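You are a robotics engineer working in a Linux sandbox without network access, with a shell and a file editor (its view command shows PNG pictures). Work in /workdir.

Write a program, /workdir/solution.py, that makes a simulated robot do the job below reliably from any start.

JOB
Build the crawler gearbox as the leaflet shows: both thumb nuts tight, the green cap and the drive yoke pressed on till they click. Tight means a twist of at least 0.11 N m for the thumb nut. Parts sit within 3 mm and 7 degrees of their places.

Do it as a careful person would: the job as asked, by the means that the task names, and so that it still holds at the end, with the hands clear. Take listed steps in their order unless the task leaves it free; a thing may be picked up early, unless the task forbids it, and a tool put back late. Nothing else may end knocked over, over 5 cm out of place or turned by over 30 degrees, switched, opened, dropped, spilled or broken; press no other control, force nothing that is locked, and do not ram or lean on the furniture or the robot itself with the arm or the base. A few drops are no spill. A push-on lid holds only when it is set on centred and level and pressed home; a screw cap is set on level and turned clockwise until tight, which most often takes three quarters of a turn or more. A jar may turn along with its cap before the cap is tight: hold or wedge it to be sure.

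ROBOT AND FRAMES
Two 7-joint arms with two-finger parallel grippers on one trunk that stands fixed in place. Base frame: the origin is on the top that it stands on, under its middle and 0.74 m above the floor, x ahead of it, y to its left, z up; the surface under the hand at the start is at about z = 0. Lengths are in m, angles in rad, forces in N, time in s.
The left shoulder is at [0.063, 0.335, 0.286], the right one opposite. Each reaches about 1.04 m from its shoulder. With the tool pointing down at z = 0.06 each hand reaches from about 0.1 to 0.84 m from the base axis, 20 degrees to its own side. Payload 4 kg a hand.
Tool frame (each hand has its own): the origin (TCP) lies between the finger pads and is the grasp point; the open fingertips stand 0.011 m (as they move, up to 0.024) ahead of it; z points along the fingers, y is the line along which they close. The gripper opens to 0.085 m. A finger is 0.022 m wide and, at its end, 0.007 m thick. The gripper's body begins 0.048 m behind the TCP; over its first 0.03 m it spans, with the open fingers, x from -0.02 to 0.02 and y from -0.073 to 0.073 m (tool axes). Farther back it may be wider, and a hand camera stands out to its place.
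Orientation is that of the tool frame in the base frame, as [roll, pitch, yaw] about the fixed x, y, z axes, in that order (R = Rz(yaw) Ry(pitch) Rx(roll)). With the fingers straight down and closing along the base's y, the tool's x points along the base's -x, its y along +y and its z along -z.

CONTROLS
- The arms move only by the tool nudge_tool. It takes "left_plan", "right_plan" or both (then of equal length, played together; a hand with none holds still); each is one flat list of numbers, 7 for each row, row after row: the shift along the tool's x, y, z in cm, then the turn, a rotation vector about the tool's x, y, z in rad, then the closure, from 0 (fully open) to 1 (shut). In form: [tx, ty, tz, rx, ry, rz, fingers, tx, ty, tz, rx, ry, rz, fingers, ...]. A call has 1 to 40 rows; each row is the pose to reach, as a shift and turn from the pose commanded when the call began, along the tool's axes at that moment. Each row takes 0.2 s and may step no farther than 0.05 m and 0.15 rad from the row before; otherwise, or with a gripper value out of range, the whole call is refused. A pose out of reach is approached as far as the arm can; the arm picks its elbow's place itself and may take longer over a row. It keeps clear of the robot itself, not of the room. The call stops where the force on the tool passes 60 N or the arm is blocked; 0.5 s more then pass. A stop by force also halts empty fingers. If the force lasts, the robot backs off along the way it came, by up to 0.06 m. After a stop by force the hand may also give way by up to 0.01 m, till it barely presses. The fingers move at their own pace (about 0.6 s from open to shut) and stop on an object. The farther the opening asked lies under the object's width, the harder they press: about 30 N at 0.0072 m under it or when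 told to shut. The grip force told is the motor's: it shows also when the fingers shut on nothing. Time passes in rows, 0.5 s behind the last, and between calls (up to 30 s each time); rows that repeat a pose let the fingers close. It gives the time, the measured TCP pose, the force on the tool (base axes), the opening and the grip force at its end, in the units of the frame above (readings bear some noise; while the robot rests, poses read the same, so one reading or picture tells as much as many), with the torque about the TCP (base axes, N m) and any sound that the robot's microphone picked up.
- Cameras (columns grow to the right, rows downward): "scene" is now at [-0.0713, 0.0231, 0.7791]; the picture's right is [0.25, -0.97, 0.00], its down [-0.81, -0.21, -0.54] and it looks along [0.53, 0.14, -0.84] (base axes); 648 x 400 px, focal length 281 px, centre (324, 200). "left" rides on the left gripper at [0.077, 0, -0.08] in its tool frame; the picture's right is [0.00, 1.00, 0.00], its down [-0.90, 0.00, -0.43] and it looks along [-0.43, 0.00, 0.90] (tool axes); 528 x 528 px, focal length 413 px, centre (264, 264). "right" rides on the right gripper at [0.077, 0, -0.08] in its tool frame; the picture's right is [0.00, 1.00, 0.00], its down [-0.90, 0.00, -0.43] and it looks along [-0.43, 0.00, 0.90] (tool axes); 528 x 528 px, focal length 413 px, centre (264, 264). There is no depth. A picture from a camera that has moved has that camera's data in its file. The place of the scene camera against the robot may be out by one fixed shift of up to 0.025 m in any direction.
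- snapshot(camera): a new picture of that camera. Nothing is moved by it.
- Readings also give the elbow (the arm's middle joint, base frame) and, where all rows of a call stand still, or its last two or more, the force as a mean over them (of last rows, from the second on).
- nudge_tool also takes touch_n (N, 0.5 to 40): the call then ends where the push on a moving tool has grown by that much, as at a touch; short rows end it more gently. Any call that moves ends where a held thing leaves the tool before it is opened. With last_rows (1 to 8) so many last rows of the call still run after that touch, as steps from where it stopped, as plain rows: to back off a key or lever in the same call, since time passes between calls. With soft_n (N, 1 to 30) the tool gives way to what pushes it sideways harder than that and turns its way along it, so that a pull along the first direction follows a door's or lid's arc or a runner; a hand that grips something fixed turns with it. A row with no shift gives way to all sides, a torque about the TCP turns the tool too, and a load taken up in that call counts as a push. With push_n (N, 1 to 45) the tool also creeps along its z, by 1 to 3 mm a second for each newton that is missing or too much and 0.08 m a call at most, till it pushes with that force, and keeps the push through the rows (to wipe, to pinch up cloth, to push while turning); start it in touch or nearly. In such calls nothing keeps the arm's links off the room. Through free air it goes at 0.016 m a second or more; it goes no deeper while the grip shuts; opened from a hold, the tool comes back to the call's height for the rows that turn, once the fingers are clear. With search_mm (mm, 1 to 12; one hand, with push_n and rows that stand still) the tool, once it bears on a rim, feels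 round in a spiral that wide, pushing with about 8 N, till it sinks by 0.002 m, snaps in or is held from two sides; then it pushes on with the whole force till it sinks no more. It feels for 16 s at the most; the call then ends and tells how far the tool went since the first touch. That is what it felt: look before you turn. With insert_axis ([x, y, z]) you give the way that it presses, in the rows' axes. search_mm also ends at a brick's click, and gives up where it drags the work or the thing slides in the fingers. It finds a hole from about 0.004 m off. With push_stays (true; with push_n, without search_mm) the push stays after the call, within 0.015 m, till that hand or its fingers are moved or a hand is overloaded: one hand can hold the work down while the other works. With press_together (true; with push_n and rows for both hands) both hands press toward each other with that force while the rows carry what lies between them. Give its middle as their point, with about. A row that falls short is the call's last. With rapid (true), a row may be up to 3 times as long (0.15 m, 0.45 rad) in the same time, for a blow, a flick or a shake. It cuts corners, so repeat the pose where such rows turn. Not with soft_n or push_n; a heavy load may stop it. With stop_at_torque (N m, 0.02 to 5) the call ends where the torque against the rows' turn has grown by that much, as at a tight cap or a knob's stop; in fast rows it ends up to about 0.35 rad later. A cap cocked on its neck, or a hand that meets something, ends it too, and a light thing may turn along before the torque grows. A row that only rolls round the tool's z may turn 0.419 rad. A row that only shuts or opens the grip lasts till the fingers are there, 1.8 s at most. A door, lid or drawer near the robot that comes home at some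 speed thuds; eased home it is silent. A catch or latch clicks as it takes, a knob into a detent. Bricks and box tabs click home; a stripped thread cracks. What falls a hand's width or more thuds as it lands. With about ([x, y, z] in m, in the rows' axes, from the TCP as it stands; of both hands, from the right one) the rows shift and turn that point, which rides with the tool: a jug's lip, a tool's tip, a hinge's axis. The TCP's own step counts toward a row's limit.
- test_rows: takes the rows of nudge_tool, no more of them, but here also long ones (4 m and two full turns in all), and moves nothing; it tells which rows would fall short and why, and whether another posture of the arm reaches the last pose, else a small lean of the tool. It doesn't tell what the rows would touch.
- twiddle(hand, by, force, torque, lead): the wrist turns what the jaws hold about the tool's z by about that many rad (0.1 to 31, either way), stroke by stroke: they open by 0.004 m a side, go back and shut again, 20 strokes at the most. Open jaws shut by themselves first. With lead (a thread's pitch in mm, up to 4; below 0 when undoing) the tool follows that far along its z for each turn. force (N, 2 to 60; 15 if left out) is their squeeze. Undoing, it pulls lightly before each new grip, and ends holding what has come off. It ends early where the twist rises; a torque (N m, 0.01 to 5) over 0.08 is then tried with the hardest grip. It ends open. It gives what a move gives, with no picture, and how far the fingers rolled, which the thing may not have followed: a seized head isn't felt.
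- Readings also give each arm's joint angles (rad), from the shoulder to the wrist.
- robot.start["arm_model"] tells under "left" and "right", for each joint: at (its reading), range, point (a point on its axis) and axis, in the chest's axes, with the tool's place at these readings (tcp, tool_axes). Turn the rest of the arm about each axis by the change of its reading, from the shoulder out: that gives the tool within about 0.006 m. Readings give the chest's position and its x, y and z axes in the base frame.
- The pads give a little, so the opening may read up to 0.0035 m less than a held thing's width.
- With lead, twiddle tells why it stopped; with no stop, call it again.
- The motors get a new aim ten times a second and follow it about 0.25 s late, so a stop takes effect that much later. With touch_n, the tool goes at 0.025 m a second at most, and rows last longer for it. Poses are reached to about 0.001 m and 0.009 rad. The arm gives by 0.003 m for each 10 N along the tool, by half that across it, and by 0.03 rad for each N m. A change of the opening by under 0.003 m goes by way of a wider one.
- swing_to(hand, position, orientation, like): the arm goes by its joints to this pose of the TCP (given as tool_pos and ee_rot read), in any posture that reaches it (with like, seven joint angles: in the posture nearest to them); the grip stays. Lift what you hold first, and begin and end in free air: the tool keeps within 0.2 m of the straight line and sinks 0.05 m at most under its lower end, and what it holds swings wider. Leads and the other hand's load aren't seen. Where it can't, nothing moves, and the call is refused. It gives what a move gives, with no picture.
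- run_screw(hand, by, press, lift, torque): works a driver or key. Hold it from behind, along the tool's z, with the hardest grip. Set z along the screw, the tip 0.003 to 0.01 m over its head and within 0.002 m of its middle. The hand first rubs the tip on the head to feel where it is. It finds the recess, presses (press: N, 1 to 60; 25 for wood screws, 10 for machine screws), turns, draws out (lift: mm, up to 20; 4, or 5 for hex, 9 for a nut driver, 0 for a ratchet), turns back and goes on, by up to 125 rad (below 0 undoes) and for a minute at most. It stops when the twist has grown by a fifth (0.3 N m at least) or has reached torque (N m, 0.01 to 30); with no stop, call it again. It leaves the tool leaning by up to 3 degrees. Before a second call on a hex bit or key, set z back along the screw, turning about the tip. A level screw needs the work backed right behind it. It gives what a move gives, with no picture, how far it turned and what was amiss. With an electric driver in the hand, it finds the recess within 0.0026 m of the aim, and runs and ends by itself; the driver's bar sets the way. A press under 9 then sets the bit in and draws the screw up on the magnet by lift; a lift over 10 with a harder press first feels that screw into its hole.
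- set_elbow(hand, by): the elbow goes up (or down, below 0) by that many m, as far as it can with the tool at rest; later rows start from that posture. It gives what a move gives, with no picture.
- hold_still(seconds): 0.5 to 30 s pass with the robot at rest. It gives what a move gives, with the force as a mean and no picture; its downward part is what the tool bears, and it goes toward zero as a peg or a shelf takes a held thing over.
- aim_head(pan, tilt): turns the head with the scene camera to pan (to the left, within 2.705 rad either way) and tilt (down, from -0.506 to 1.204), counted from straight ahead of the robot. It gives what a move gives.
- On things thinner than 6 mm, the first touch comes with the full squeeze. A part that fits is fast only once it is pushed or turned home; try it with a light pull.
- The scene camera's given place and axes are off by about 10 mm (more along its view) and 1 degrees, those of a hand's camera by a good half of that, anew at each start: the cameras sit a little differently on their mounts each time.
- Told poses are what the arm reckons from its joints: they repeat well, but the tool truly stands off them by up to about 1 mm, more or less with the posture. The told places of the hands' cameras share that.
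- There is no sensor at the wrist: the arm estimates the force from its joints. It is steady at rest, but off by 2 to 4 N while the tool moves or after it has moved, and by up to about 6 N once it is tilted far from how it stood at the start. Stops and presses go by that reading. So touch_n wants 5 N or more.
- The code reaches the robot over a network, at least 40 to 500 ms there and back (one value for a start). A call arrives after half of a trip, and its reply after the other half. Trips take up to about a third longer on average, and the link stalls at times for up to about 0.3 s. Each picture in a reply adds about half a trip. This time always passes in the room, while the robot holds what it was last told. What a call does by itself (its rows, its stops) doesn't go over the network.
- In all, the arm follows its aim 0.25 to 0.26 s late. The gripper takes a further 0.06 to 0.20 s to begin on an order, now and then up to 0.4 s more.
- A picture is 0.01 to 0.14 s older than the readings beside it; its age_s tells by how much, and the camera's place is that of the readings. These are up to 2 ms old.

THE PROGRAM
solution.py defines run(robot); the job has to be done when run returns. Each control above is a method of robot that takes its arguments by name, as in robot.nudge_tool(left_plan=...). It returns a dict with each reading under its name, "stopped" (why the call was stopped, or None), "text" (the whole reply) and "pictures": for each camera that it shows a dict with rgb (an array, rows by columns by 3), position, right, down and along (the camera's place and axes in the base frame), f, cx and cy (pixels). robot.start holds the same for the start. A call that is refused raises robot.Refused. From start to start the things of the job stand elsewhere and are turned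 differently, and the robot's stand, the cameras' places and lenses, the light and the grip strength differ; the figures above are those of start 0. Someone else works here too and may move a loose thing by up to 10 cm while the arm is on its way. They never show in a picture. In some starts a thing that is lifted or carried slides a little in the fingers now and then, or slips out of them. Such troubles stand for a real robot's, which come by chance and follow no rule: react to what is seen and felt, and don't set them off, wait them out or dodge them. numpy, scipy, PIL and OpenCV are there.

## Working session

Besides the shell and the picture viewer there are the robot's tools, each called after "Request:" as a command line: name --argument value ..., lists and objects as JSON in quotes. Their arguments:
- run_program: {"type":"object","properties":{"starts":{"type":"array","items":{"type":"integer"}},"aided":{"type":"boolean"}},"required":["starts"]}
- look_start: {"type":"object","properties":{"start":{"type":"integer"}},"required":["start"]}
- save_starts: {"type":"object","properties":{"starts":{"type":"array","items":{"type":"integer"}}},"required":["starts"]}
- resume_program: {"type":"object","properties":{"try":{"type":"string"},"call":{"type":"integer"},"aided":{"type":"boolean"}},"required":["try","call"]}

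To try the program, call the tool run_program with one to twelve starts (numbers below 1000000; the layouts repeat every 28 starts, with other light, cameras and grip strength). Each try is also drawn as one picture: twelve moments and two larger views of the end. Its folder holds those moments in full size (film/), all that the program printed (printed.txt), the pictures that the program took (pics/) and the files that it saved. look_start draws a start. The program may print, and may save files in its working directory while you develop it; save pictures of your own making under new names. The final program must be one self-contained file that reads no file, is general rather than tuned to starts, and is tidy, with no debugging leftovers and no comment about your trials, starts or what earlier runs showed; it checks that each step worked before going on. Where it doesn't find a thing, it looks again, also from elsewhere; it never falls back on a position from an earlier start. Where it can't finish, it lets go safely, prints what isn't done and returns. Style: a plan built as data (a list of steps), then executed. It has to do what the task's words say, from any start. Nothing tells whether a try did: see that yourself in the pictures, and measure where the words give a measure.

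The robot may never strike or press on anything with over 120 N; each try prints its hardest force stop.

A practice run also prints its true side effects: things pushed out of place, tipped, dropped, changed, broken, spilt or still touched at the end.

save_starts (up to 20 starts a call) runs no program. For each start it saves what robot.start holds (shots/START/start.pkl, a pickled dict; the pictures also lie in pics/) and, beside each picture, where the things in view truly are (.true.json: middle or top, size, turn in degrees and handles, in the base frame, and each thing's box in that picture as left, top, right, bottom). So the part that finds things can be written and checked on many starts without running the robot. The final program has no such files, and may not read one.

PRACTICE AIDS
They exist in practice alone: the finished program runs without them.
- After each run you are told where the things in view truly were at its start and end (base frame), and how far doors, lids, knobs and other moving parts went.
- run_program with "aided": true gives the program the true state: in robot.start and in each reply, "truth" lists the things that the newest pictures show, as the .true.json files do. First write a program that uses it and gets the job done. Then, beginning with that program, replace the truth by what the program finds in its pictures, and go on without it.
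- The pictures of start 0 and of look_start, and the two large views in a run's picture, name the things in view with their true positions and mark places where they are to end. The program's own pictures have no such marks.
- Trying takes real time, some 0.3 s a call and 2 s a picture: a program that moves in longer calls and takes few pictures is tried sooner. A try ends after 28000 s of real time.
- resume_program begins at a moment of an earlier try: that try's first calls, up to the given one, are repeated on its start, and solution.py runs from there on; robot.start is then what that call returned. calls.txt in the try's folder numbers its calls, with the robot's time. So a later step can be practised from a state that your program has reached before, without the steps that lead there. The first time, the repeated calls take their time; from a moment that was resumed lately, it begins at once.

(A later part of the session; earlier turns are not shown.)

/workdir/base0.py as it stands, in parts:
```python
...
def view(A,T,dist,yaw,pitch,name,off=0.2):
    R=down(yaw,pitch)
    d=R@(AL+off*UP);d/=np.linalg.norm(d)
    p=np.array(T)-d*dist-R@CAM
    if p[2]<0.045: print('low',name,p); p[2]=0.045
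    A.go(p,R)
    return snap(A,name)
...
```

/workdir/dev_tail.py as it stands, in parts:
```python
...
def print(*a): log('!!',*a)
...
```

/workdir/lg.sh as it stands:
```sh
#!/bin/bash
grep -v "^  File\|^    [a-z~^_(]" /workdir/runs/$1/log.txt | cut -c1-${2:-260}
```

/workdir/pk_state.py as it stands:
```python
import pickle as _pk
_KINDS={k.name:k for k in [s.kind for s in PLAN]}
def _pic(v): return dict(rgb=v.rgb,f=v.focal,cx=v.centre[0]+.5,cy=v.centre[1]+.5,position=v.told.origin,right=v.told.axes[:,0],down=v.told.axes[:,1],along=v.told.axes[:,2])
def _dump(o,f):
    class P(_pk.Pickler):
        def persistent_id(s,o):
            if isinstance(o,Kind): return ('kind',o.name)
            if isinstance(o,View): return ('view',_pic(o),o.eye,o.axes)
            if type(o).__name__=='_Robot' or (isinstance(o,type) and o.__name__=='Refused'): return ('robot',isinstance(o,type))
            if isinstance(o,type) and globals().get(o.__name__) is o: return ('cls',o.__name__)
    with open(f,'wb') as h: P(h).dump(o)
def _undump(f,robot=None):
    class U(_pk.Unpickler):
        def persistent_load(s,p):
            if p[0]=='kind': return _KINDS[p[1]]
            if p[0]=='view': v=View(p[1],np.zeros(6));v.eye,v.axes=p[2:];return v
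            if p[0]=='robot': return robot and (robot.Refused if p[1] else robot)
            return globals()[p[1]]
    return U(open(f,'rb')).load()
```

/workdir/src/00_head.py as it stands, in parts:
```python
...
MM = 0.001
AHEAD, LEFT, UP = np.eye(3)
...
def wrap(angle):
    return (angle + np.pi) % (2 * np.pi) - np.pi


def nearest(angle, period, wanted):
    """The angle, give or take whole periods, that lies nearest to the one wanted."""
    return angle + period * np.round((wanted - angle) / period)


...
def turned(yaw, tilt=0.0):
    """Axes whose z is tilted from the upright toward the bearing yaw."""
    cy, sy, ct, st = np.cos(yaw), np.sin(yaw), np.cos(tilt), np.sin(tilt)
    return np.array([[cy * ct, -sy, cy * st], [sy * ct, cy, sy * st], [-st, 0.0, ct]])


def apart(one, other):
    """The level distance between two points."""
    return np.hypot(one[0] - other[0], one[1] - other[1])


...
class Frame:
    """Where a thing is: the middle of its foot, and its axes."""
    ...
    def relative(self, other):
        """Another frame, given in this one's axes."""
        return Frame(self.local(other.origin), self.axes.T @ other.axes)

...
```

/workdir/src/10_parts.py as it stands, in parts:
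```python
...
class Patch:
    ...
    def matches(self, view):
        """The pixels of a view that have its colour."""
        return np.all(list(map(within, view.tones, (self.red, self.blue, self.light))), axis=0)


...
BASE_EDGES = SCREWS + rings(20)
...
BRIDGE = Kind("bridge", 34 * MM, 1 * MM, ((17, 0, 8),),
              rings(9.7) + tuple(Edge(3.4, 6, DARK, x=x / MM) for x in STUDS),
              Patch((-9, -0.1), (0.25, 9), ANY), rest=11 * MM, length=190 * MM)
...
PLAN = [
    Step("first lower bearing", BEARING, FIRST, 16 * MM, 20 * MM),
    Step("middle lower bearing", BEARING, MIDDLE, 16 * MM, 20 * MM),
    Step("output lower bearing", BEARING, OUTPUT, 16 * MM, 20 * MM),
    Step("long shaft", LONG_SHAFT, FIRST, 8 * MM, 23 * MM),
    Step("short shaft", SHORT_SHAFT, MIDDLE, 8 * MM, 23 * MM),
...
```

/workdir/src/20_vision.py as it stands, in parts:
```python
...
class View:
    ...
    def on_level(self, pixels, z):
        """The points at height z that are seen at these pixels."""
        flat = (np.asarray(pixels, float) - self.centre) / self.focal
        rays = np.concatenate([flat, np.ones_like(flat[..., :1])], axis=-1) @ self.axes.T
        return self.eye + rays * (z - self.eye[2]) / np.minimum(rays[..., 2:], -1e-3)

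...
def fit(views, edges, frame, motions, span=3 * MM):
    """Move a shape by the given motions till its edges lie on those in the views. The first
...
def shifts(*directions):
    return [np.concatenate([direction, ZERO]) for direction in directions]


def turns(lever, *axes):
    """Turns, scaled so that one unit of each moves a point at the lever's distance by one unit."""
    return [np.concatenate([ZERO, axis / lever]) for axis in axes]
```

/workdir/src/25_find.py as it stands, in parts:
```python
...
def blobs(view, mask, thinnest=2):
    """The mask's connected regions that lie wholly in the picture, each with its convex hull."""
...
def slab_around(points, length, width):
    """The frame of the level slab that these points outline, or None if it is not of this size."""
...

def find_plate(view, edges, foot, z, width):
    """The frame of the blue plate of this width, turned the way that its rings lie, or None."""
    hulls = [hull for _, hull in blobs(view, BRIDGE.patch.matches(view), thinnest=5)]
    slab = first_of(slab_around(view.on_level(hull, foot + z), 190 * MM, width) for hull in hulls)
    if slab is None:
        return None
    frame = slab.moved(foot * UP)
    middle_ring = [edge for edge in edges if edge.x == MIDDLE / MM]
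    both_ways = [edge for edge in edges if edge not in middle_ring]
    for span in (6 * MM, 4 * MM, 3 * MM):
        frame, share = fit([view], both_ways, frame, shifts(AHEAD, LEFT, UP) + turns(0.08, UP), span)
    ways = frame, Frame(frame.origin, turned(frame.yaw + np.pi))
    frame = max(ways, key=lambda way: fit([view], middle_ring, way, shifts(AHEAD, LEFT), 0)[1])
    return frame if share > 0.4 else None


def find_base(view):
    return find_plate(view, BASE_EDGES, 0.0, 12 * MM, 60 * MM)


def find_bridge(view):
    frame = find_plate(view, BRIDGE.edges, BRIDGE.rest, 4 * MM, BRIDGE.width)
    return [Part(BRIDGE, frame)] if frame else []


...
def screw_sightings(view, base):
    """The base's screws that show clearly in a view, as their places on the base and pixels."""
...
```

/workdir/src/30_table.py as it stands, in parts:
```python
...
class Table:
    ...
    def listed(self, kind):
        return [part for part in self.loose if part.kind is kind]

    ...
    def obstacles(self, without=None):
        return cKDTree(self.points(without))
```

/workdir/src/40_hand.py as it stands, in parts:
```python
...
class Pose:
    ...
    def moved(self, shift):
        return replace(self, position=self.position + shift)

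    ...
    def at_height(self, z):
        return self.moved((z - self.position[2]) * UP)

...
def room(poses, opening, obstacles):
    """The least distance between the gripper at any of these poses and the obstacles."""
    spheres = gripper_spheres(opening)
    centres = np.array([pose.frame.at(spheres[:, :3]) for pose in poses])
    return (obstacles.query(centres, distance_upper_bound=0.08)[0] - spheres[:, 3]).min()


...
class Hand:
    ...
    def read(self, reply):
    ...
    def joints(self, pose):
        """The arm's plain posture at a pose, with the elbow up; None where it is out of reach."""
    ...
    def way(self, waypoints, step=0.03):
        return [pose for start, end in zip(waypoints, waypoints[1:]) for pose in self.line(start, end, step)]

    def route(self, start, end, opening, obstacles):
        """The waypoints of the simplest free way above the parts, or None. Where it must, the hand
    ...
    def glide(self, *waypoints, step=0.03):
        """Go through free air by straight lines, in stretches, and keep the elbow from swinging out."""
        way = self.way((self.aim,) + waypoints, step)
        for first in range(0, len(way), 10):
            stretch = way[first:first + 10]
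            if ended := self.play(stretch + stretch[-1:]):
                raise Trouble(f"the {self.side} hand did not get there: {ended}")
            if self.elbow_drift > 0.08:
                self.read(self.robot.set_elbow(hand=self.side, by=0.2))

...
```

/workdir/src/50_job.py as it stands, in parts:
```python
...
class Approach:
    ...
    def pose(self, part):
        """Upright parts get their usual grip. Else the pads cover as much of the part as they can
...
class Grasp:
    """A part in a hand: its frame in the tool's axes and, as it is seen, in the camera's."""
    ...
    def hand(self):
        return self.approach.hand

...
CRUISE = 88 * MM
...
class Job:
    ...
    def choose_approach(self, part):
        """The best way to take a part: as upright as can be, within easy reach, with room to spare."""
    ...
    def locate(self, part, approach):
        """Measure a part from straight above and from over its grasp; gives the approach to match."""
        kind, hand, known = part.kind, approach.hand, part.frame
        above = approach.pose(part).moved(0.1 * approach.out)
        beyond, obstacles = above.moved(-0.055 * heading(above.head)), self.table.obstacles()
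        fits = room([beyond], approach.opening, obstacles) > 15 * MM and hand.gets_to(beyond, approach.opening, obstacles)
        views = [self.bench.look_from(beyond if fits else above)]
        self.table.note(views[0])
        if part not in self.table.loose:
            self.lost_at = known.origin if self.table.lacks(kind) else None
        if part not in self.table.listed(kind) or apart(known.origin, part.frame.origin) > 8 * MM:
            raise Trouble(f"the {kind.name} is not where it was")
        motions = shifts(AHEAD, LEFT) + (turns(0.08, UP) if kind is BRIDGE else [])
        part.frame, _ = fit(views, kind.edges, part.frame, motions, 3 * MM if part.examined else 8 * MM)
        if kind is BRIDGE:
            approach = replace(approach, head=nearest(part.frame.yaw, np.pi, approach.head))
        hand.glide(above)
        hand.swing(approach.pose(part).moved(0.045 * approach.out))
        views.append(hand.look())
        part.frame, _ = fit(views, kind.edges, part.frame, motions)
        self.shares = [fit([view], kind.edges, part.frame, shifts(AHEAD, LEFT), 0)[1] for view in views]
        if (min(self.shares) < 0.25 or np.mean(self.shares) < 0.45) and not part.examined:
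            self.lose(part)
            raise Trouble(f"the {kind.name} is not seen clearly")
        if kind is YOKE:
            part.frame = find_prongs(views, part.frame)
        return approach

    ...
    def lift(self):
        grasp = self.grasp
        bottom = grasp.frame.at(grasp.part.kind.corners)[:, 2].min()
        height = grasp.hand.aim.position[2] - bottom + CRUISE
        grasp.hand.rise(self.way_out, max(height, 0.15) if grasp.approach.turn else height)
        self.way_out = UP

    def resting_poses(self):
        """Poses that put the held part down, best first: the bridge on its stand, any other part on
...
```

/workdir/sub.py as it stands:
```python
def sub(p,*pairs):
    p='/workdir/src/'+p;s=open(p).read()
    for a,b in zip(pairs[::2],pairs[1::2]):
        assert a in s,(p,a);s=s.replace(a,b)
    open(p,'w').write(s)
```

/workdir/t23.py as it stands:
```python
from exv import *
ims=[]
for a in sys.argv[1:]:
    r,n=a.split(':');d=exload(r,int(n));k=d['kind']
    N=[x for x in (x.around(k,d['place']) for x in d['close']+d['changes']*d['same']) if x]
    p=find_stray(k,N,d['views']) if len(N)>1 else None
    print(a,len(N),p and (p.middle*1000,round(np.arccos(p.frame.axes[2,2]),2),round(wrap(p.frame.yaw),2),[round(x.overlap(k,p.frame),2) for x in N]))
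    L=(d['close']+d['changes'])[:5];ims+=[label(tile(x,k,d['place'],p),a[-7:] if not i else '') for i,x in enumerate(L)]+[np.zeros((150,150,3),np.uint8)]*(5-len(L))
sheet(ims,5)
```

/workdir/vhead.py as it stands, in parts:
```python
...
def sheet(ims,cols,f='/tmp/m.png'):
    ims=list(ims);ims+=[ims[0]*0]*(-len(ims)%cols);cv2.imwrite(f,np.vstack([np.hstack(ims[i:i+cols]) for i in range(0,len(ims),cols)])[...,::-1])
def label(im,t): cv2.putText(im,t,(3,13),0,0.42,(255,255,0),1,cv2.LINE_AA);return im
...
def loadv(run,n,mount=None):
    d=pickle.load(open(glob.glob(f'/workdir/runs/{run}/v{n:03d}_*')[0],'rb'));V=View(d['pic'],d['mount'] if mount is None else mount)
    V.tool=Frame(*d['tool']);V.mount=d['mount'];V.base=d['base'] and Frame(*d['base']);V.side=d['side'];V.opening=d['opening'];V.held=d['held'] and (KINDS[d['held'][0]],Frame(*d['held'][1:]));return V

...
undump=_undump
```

```bash
cd /workdir && grep -h "ELBOW" runs/024_start{29,37}/log.txt | cut -c1-150 | head -8; cat > t25.py <<'E'
from vhead import *
run=sys.argv[1];ims=[]
for n in range(int(sys.argv[2]),int(sys.argv[3])+1):
    V=loadv(run,n);b=find_base(V);S=list(screw_sightings(V,b)) if b else []
    print(n,V.tool.origin*1000,b and (b.origin*1000,round(b.yaw,2)),len(S))
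    ims.append(label(cv2.resize(V.rgb,(300,300),interpolation=cv2.INTER_AREA),str(n)))
sheet(ims,4)
E
python3 t25.py 024_start30 1 8
```

```text
 ELBOW left 92 [276.8 106.2  85.4] h1.60 l-0.00 [113.  146.1 661.1] [127.  162.1 665.9]
 ELBOW left 103 [276.5 106.6 120.1] h-1.57 l-0.00 [231.  305.1 670.1] [179.1 263.1 684. ]
 ELBOW right 97 [277.1 108.1 119.7] h-0.76 l0.00 [ 87.1 -64.  610.9] [133.9 -92.1 625. ]
 ELBOW right 104 [292.6 105.3 139.7] h2.59 l-0.00 [ 269. -164.  611.] [ 226.  -146.9  625.9]
 ELBOW right 105 [292.  104.7 140.4] h2.59 l-0.00 [ 270.1 -165.2  611.1] [ 226.2 -147.   626.8]
 ELBOW right 104 [292.  104.8 140.2] h2.59 l-0.00 [ 269.9 -164.   611.1] [ 228.9 -148.1  624.9]
 ELBOW right 104 [292.1 104.7 139.6] h2.59 l0.00 [ 269.1 -164.   611. ] [ 226.8 -147.9  626. ]
 ELBOW left 81 [352.2 347.5 139.8] h-1.32 l-0.00 [157. 420. 685.] [155.9 392.1 691. ]
1 [339.6 119.7 329.9] (array([218.93, -43.69,   1.16]), np.float64(-1.57)) 8
2 [340.4 300.  330. ] None 0
3 [219.9 220.2 329.3] None 0
4 [200.1  20.  330.1] (array([225.76, -34.02,  -0.92]), np.float64(-1.57)) 8
5 [232.4  -5.8 179.9] (array([220.5 , -42.38,  -0.68]), np.float64(-1.57)) 8
6 [256.2 -58.4 180. ] (array([225.85, -35.44,   0.31]), np.float64(-1.57)) 8
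7 [203.3 -80.2 179.7] (array([232.42, -41.  ,  -0.34]), np.float64(-1.57)) 8
8 [182.7 -26.8 179.6] (array([226.69, -47.66,   0.45]), np.float64(-1.57)) 8
```

```bash
cd /workdir && grep -v "^  #" runs/024_start30/log.txt | head -6 | cut -c1-200; python3 t25.py 024_start30 13 20
```

```text
 ELBOW left 83 [226.7 -40.8 120.3] h0.71 l-0.00 [ 67.  117.7 648.9] [ 89.  129.9 655.1]
cal left [ 1.8 -3.1 -1.1 -1.9 12.4  4.3] [226.4 -41.1   0. ] -1.5709
 ELBOW left 92 [226.8 -41.3 119.5] h-1.06 l-0.00 [226.9 187.1 644.9] [150.  159.  660.1]
!! survey: the base's screws are not seen well enough
!! survey: the base's screws are not seen well enough
!! survey: the base's screws are not seen well enough
13 [ 340.5 -120.2  329.9] (array([229.02, -45.67,  11.79]), np.float64(-1.57)) 8
14 [ 340.  -300.5  329.8] None 0
15 [ 219.9 -220.4  329.6] None 0
16 [199.4 -20.3 330.2] (array([227.9 , -41.3 ,   9.95]), np.float64(-1.57)) 8
17 [235.5 -80.6 179.4] None 0
18 [265.  -31.2 180. ] (array([227.7 , -40.79,   4.65]), np.float64(-1.56)) 3
19 [214.9  -3.6 179.6] None 0
20 [188.6 -54.  179.4] None 0
```

View /tmp/m.png

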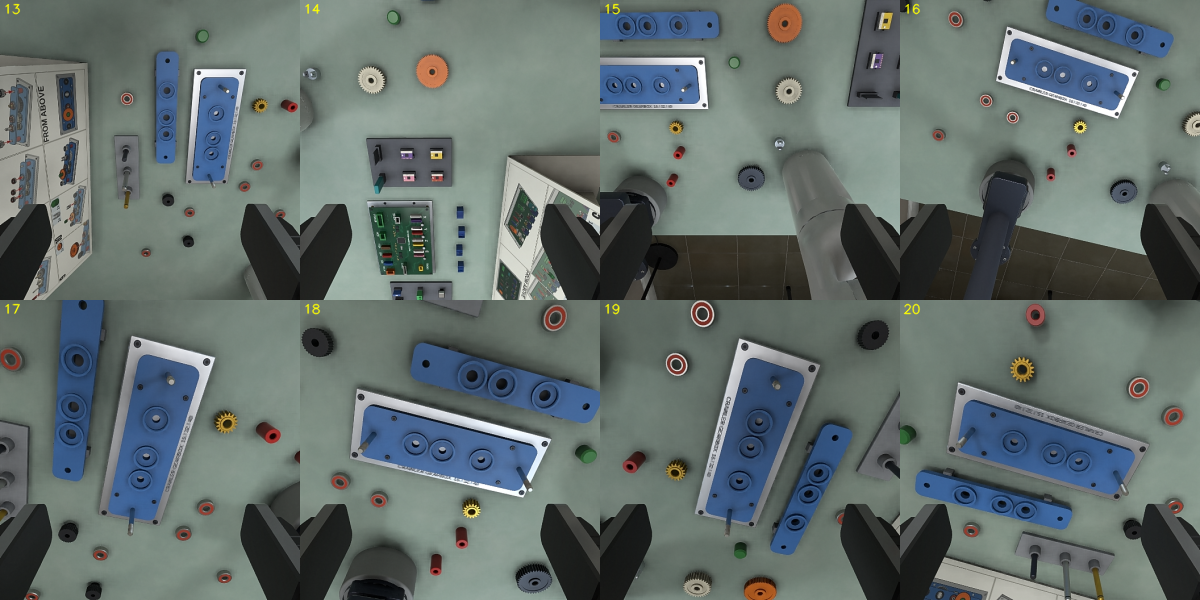

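```bash
cd /workdir && python3 - <<'E'
s=open('src/25_find.py').read()
a=s.index('def find_plate');b=s.index('def find_base')
s=s[:a]+'''def find_plate(view, edges, feet, z, width):
    """The frame of the blue plate of this width, turned the way that its rings lie, or None.
    Its foot is tried at these heights, and its outline lies z above that."""
    hulls = [hull for _, hull in blobs(view, BRIDGE.patch.matches(view), thinnest=5)]
    middle_ring = [edge for edge in edges if edge.x == MIDDLE / MM]
    both_ways = [edge for edge in edges if edge not in middle_ring]
    best, found = 0.4, None
    for foot, hull in itertools.product(feet, hulls):
        if best < 0.7 and (slab := slab_around(view.on_level(hull, foot + z), 190 * MM, width)):
            frame = slab.moved(foot * UP)
            for span in (6 * MM, 4 * MM, 3 * MM):
                frame, share = fit([view], both_ways, frame, shifts(AHEAD, LEFT, UP) + turns(0.08, UP), span)
            if share > best:
                best, found = share, frame
    if found is None:
        return None
    ways = found, Frame(found.origin, turned(found.yaw + np.pi))
    return max(ways, key=lambda way: fit([view], middle_ring, way, shifts(AHEAD, LEFT), 0)[1])


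'''+s[b:]
s=s.replace("find_plate(view, BASE_EDGES, 0.0, 12 * MM, 60 * MM)","find_plate(view, BASE_EDGES, np.array([0, 7, -7, 14, -14]) * MM, 12 * MM, 60 * MM)")
s=s.replace("BRIDGE.edges, BRIDGE.rest, 4 * MM","BRIDGE.edges, [BRIDGE.rest], 4 * MM")
open('src/25_find.py','w').write(s)
E
python3 t25.py 024_start30 13 20; ./lg.sh 024_start31 170 | grep -v ELBOW | sed -n '/STEP 11/,$p' | head -32; python3 - <<'E'
from vhead import *
ims=[label(cv2.resize(loadv('024_start31',n).rgb,(300,300),interpolation=cv2.INTER_AREA),str(n)) for n in (94,96,98,99,100,101,102,104)]
sheet(ims,4)
E
```

```text
13 [ 340.5 -120.2  329.9] (array([229.02, -45.67,  11.79]), np.float64(-1.57)) 8
14 [ 340.  -300.5  329.8] None 0
15 [ 219.9 -220.4  329.6] None 0
16 [199.4 -20.3 330.2] (array([227.9 , -41.3 ,   9.95]), np.float64(-1.57)) 8
17 [235.5 -80.6 179.4] (array([229.18, -46.62,  11.4 ]), np.float64(-1.57)) 5
18 [265.  -31.2 180. ] (array([229.18, -41.17,  10.73]), np.float64(-1.57)) 6
19 [214.9  -3.6 179.6] (array([224.  , -40.99,  12.04]), np.float64(-1.57)) 6
20 [188.6 -54.  179.4] (array([224.19, -46.47,  10.83]), np.float64(-1.57)) 4
STEP 11 bridge call 599
 approach bridge [315.8 -51.   11.1] left head -1.59 lean 0.00 turn 0.00 slack 12 call 599
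 located v94 [315.7 -50.9  11.1] yaw 1.549 shares 0.56 0.57
 watch v95 slide 0.00 w34.0
  DROP bridge [290.4 -35.   96.8]
!! bridge: the left hand did not get there: test
 seek bridge [290.6 -34.9 100.5] v95
  #630 set_elbow {'by': 0.2} t987 [207.1  10.1 140. ] F [1.5, 0.0, 0.0] M [0.01, 0.19, -0.19] w85.2 left hand out of reach, approached as far as the arm can: row 1
 examined v100 [284.7  46.2  12. ] [306.7 -17.    8.6] tilt 0.00 yaw 1.88 astray 1
 approach bridge [306.7 -17.    4.6] left head -1.26 lean -0.30 turn 0.00 slack 12 call 650
  #664 nudge_tool {'touch_n': 6.0} t1050 [315.8 -51.3  37.4] F [1.0, -0.3, 2.3] M [0.22, 0.21, -0.19] w34.0 stopped in row 12: TOUCH
   foot [56.4 89.1 10.5] left 3.2
 set_down [315.4 -51.5  38.2] head -1.60 lean -0.30
 approach bridge [316.  -49.8  11. ] right head 1.55 lean 0.00 turn 0.00 slack 12 call 667
 located v102 [316.2 -50.5  11. ] yaw 1.552 shares 0.60 0.55
 watch v103 slide 0.00 w34.0
  #694 set_elbow {'by': 0.2} t1099 [226.9   8.  112.1] F [-0.8, -0.2, -0.5] M [0.0, -0.16, -0.07] w34.0 right hand out of reach, approached as far as the arm can: row 1
 watch v104 slide -0.50 w34.0
  #700 nudge_tool {'touch_n': 6.0} t1107 [227.4   8.6  77.1] F [-0.5, 0.0, 1.6] M [-0.02, -0.11, 0.03] w34.0 stopped in row 14: TOUCH
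   foot [-0.7  0.4 53.5] left 15.7
 watch v105 slide 0.00 w34.0
  #703 nudge_tool {'push_n': 10, 'search_mm': 3} t1115 [225.6   8.   77.3] F [0.2, 0.9, 2.2] M [-0.15, -0.07, -0.01] w34.0 went since the first touch: [-0.0019, -0.0005, 
 watch v106 slide 0.00 w34.0
  #706 nudge_tool {'touch_n': 6.0} t1118 [225.6   8.4  77.3] F [-0.7, -0.5, 1.7] M [0.14, -0.16, -0.04] w34.0 stopped in row 3: TOUCH
   foot [-0.5 -1.  53.7] left 16.4
 watch v107 slide 0.00 w34.0
  #709 nudge_tool {'push_n': 10, 'search_mm': 3} t1130 [226.8   6.4  76.8] F [-0.3, 1.6, 1.4] M [-0.11, -0.05, 0.0] w34.0 went since the first touch: [0.0011, -0.0019, 0.
 watch v108 slide 0.00 w34.0
  #712 nudge_tool {'touch_n': 6.0} t1132 [227.2   6.4  76.8] F [-0.9, 1.3, 0.9] M [-0.08, -0.17, 0.03] w34.0 stopped in row 3: TOUCH
   foot [ 1.   0.2 53.2] left 15.6
 watch v109 slide 0.00 w34.0
  #715 nudge_tool {'push_n': 10, 'search_mm': 3} t1141 [225.6   6.6  76.8] F [-0.2, -0.9, 0.8] M [0.18, -0.19, -0.01] w34.0 went since the first touch: [-0.0017, -0.0006,
```

View /tmp/m.png

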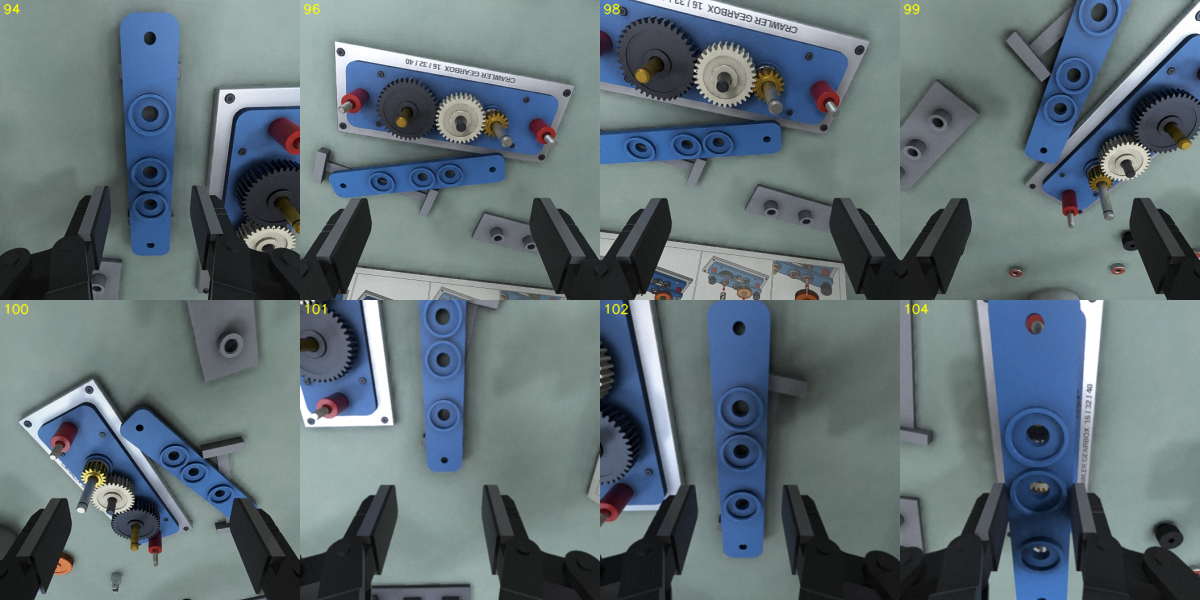

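```bash
cd /workdir && python3 - <<'E'
from sub import sub
sub('25_find.py','''    middle_ring = [edge for edge in edges if edge.x == MIDDLE / MM]
    both_ways = [edge for edge in edges if edge not in middle_ring]
''','''    both_ways = [edge for edge in edges if edge.x != MIDDLE / MM]
''','''    if found is None:
        return None
    ways = found, Frame(found.origin, turned(found.yaw + np.pi))
    return max(ways, key=lambda way: fit([view], middle_ring, way, shifts(AHEAD, LEFT), 0)[1])
''','''    return found and right_way_round([view], edges, found)
''','''def find_plate(''','''def right_way_round(views, edges, frame):
    """A plate's frame, turned end for end if its middle ring lies the other way."""
    middle_ring = [edge for edge in edges if edge.x == MIDDLE / MM]
    ways = frame, Frame(frame.origin, turned(frame.yaw + np.pi))
    return max(ways, key=lambda way: fit(views, middle_ring, way, shifts(AHEAD, LEFT), 0)[1])


def find_plate(''')
sub('50_job.py','''(turns(0.08, UP) if kind is BRIDGE else [])''','''(shifts(UP) + turns(0.08, UP) if kind is BRIDGE else [])''',
'''        if kind is BRIDGE:
            approach = replace(approach, head=nearest(part.frame.yaw, np.pi, approach.head))
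''','''        if kind is BRIDGE:
            part.frame = right_way_round(views, kind.edges, part.frame)
            approach = replace(approach, head=nearest(part.frame.yaw, np.pi, approach.head))
''')
sub('40_hand.py','self.elbow_drift > 0.08','self.elbow_drift > 0.125')
E
python3 t23.py 024_start33:115 024_start33:127 024_start35:53 024_start32:125 024_start34:109 024_start39:91 024_start37:148
```

```text
024_start33:115 1 None
024_start33:127 3 (array([296.05, 189.71,   5.49]), np.float64(0.5), np.float64(2.89), [np.float64(0.86), np.float64(0.89), np.float64(0.89)])
024_start35:53 3 (array([354.16,  99.85,   6.2 ]), np.float64(0.5), np.float64(1.44), [np.float64(0.95), np.float64(0.81), np.float64(0.9)])
024_start32:125 1 None
024_start34:109 0 None
024_start39:91 1 None
024_start37:148 1 None
```

View /tmp/m.png

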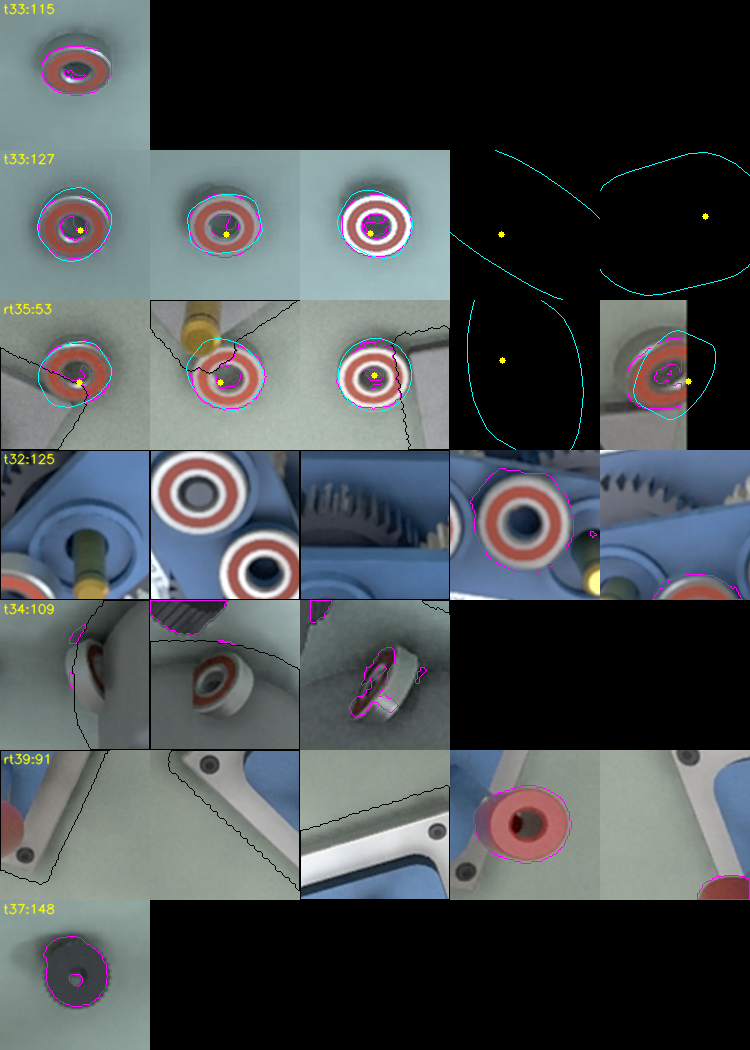

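```bash
cd /workdir && for r in runs/02[0-4]*; do awk -v r=$r '/^STEP/{s=$0} /LOST/{print r, s, $0; getline; print "      " substr($0,1,230)}' $r/log.txt; done | cut -c1-260; grep -c "^ watch\|in_hand" runs/02[1-4]*/log.txt | awk -F: '{s+=$2} END{print s}'; grep -h "^ approach" runs/02[0-4]*/log.txt | wc -l
```

```text
runs/020_start2 STEP 0 first lower bearing call 101   LOST #120 nudge_tool from [134.   25.4  88.1] tcp [133.7  25.1 115.2] to [227.6  -4.7 115.7] 0.0
        #120 nudge_tool {} t227 [227.6  -4.7 115.7] F [-0.5, 1.5, -0.1] M [0.0, 0.0, -0.14] w0.0 stopped in row 15: the held thing left the tool
runs/020_start2 STEP 8 large gear call 370   LOST #409 nudge_tool from [ 170.5 -202.6   20.7] tcp [ 170.5 -202.9   44.8] to [ 170.6 -202.6  112.2] 0.0
        #409 nudge_tool {} t576 [ 170.6 -202.6  112.2] F [-0.9, 0.3, 0.4] M [-0.02, -0.06, -0.12] w0.0 stopped in row 3: the held thing left the tool
runs/021_start11 STEP 4 short shaft call 221   LOST #236 nudge_tool from [423.8  20.9   6.2] tcp [423.7  21.   57.4] to [423.9  20.8  77.4] 0.0
        #237 nudge_tool {} t373 [425.7  22.5 107.3] F [0.6, 1.8, 4.1] M [0.04, 0.02, 0.05] w0.0 stopped in row 3: the held thing left the tool
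runs/021_start11 STEP 8 large gear call 403   LOST #419 nudge_tool from [ 354.5 -158.    19.3] tcp [ 354.5 -158.4   43.5] to [ 355.1 -158.   112.4] 0.0
        #419 nudge_tool {} t628 [ 355.1 -158.   112.4] F [-1.1, -0.7, -0.1] M [0.17, -0.09, -0.09] w0.0 stopped in row 3: the held thing left the tool
runs/021_start2 STEP 9 first spacer call 398   LOST #424 nudge_tool from [ 45.3 -94.6  87.7] tcp [  45.3 -100.6  117.6] to [ 150.1 -115.7   52.2] 0.0
        #424 nudge_tool {} t592 [ 150.1 -115.7   52.2] F [0.3, -1.1, -0.9] M [0.29, 0.27, -0.13] w0.0 stopped in row 7: the held thing left the tool
runs/021_start6 STEP 4 short shaft call 221   LOST #240 nudge_tool from [394.8 -59.2  87.7] tcp [394.7 -59.3 138.8] to [227.1 -34.1 139.5] 0.0
        #240 nudge_tool {} t376 [227.1 -34.1 139.5] F [-0.2, -1.6, -0.4] M [0.17, -0.05, -0.03] w0.0 stopped in row 12: the held thing left the tool
runs/021_start7 STEP 19 green cap call 692   LOST #715 nudge_tool from [ 329.3 -280.9   87.7] tcp [ 329.3 -280.8  116.2] to [ 307.4 -134.1  116.3] 0.0
        #715 nudge_tool {} t1685 [ 307.4 -134.1  116.3] F [1.7, -0.7, 2.2] M [0.13, 0.05, 0.01] w0.0 stopped in row 9: the held thing left the tool
runs/024_start33 STEP 12 first upper bearing call 722   LOST #915 nudge_tool from [335.  179.1  88.1] to [275.8 -56.8 119.4] 0.0
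        #915 nudge_tool {} t1451 [275.8 -56.8 119.4] F [-0.5, -0.9, -1.1] M [0.26, 0.05, 0.15] w0.0 stopped in row 11: the held thing left the tool
runs/024_start35 STEP 2 output lower bearing call 231   LOST #248 nudge_tool from [319.9 116.6  19.8] to [320.1 117.3  84.8] 0.0
        #248 nudge_tool {} t437 [320.1 117.3  84.8] F [-1.8, 0.5, 1.0] M [-0.02, -0.36, 0.2] w0.0 stopped in row 3: the held thing left the tool
runs/024_start37 STEP 15 first thumb nut call 915   LOST #957 nudge_tool from [154.9 180.7  88.6] to [220.   54.2 119.2] 0.0
        #957 nudge_tool {} t1464 [220.   54.2 119.2] F [-0.8, 1.4, 0.0] M [-0.12, -0.22, 0.04] w0.0 heard: thud | stopped in row 8: the held thing left the tool
1015
622
```

```bash
cd /workdir
./lg.sh 024_start37 150 | grep -v "ELBOW\|set_elbow" | sed -n '/STEP 15/,$p' | cut -c1-130 | uniq | head -50; cat > t26.py <<'E'
from vhead import *
run=sys.argv[1];job,i,calls,n=undump(f'runs/{run}/state{int(sys.argv[2]):02d}.pkl')
T=job.table;part=min(T.listed(PLAN[i].kind),key=lambda p:apart(p.middle,job.bench.hand.base.origin));a=job.choose_approach(part);h=a.hand;pose=a.pose(part)
print(h.side,a.head,a.lean,part.middle)
T.loose.remove(part);hold=pose.frame.relative(part.frame)
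up=pose.moved((CRUISE)/a.out[2]*a.out);h.aim=h.pose=up;h.tool=up.frame;h.opening=part.kind.width;job.grasp=Grasp(part,a,hold);ob=T.obstacles()
print('start',up.position,h.joints(up),room([up],h.opening,ob))
for k,p in enumerate(itertools.islice(job.resting_poses(),40)):
    ab=p.at_height(max(up.position[2],p.position[2]+CRUISE));r=h.route(up,ab,h.opening,ob)
    if k<4 or r: print(k,p.position*1000,round(wrap(p.head),2),r and len(r))
    if r: break
for w in h.way([up,up.at_height(.12),up.at_height(.12).gate]): print(w.position*1000,bool(h.joints(w)),round(room([w],h.opening,ob)*1000,1))
E
python3 t26.py 024_start41 14
```

```text
STEP 15 first thumb nut call 915
 approach thumb nut [ 63.9 201.8   0. ] right head -0.26 lean 0.25 turn 0.00 slack 12 call 915
 located v135 [ 63.6 201.1   0. ] yaw 0.000 shares 1.00 0.94
  #936 nudge_tool {'touch_n': 6.0} t1435 [154.6 180.   27.6] F [-2.0, -0.6, 1.9] M [0.03, -0.44, -0.04] w23.3 stopped in row 12: T
   foot [-222.6  -72.4    0.3] left 4.3
 set_down [154.7 180.1  27.3] head -0.26 lean 0.25
 approach thumb nut [154.9 179.9   0. ] right head 1.57 lean 0.00 turn 0.00 slack 12 call 939
 located v137 [154.8 180.5   0. ] yaw 0.000 shares 0.93 1.00
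 watch v138 slide 0.00 w24.0
  LOST #957 nudge_tool from [154.9 180.7  88.6] to [220.   54.2 119.2] 0.0
  #957 nudge_tool {} t1464 [220.   54.2 119.2] F [-0.8, 1.4, 0.0] M [-0.12, -0.22, 0.04] w0.0 heard: thud | stopped in row 8: the 
!! first thumb nut: the right hand did not get there: stopped in row 8 (right hand): the held thing left the tool; the commanded p
 seek thumb nut [219.1  55.9  97.5] v138
 examined v143 [219.1  55.9  12. ] None
 examined v148 [146.  207.7  12. ] None
 approach thumb nut [241.6 282.1   0. ] right head 1.57 lean 0.00 turn 0.00 slack 12 call 1052
 located v154 [241.4 281.2   0. ] yaw 0.000 shares 0.87 0.97
 watch v155 slide 0.00 w23.3
 watch v156 slide 0.00 w23.3
  #1078 nudge_tool {'touch_n': 6.0} t1660 [226.8  40.1  83. ] F [-1.0, 0.8, 1.2] M [0.07, -0.17, 0.02] w23.3 stopped in row 9: TOU
   foot [-82.7  -0.3  52. ] left 8.3
  #1079 twiddle {'by': 25.0, 'lead': 1.0, 'torque': 0.18} t1722 [226.6  39.8  81.1] F [-0.8, 0.6, 1.6] M [0.03, -0.21, -0.09] w35.
  #1080 twiddle {'by': 25.0, 'lead': 1.0, 'torque': 0.18} t1792 [226.6  39.5  78.6] F [-0.6, 2.0, 0.1] M [0.01, -0.12, 0.03] w35.3
  #1081 twiddle {'by': 25.0, 'lead': 1.0, 'torque': 0.18} t1831 [226.6  39.9  77.4] F [-1.7, -1.3, -0.2] M [0.38, -0.47, 0.22] w35
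  #1082 twiddle {'by': 25.0, 'lead': 1.0, 'torque': 0.18} t1842 [226.7  39.7  77.4] F [-0.6, -0.6, 0.4] M [0.0, -0.16, 0.03] w35.3
 check v158 dz -0.7 share 0.81 True col 1.00
STEP 16 second thumb nut call 1098
 approach thumb nut [146.2 211.2   0. ] right head 0.52 lean 0.25 turn 0.00 slack 12 call 1098
!! second thumb nut: the thumb nut is not seen clearly
 seek thumb nut [149.8 203.6   8.5] v160
 examined v163 [149.8 203.6  12. ] None
 approach thumb nut [145.1 208.9   0. ] right head 0.00 lean 0.25 turn 0.00 slack 12 call 1232
!! second thumb nut: the thumb nut is not seen clearly
 seek thumb nut [148.3 205.2   8.5] v181
 examined v184 [148.3 205.2  12. ] None
 approach thumb nut [146.2 209.    0. ] right head -0.52 lean 0.25 turn 0.00 slack 12 call 1366
!! second thumb nut: the thumb nut is not seen clearly
 seek thumb nut [148.1 204.2   8.5] v202
 examined v205 [148.1 204.2  12. ] None
 approach thumb nut [146.2 208.9   0. ] right head -2.62 lean 0.25 turn 0.00 slack 12 call 1499
!! second thumb nut: the thumb nut is not seen clearly
 seek thumb nut [148.6 216.5   8.5] v223
 examined v226 [148.6 216.5  12. ] None
 approach thumb nut [144.9 208.9   0. ] right head -1.05 lean 0.25 turn 0.00 slack 12 call 1637
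 located v244 [147.9 204.1   0. ] yaw 0.000 shares 0.64 0.37
  #1656 nudge_tool {'touch_n': 6.0} t2801 [169.8 180.4  26.9] F [-1.3, -1.5, 1.9] M [0.28, -0.31, 0.06] w23.3 stopped in row 11: T
   foot [-222.8  -57.3   -0.7] left 3.3
 set_down [169.8 180.3  27.6] head -1.05 lean 0.25
 approach thumb nut [170.  180.1   0. ] right head 1.57 lean 0.00 turn 0.00 slack 12 call 1659
!! second thumb nut: the thumb nut is not seen clearly
left 4.974188368183839 0.65 [0.04 0.25 0.  ]
start [0.06 0.18 0.12] [np.float64(1.434250912561882), np.float64(0.5265320265318418), 0.0, np.float64(2.2029255967541905), np.float64(-0.08677729546363697), np.float64(1.0599593203594604), np.float64(-0.05739642624460201)] 0.014025735794521842
[ 60.44 181.7  120.  ] True 14.0
[ 87.04 179.75 120.  ] True 35.4
[113.63 177.8  120.  ] True 50.8
[140.22 175.85 120.  ] True inf
[166.81 173.9  120.  ] True inf
[193.41 171.95 120.  ] True inf
[220. 170. 120.] True inf
```

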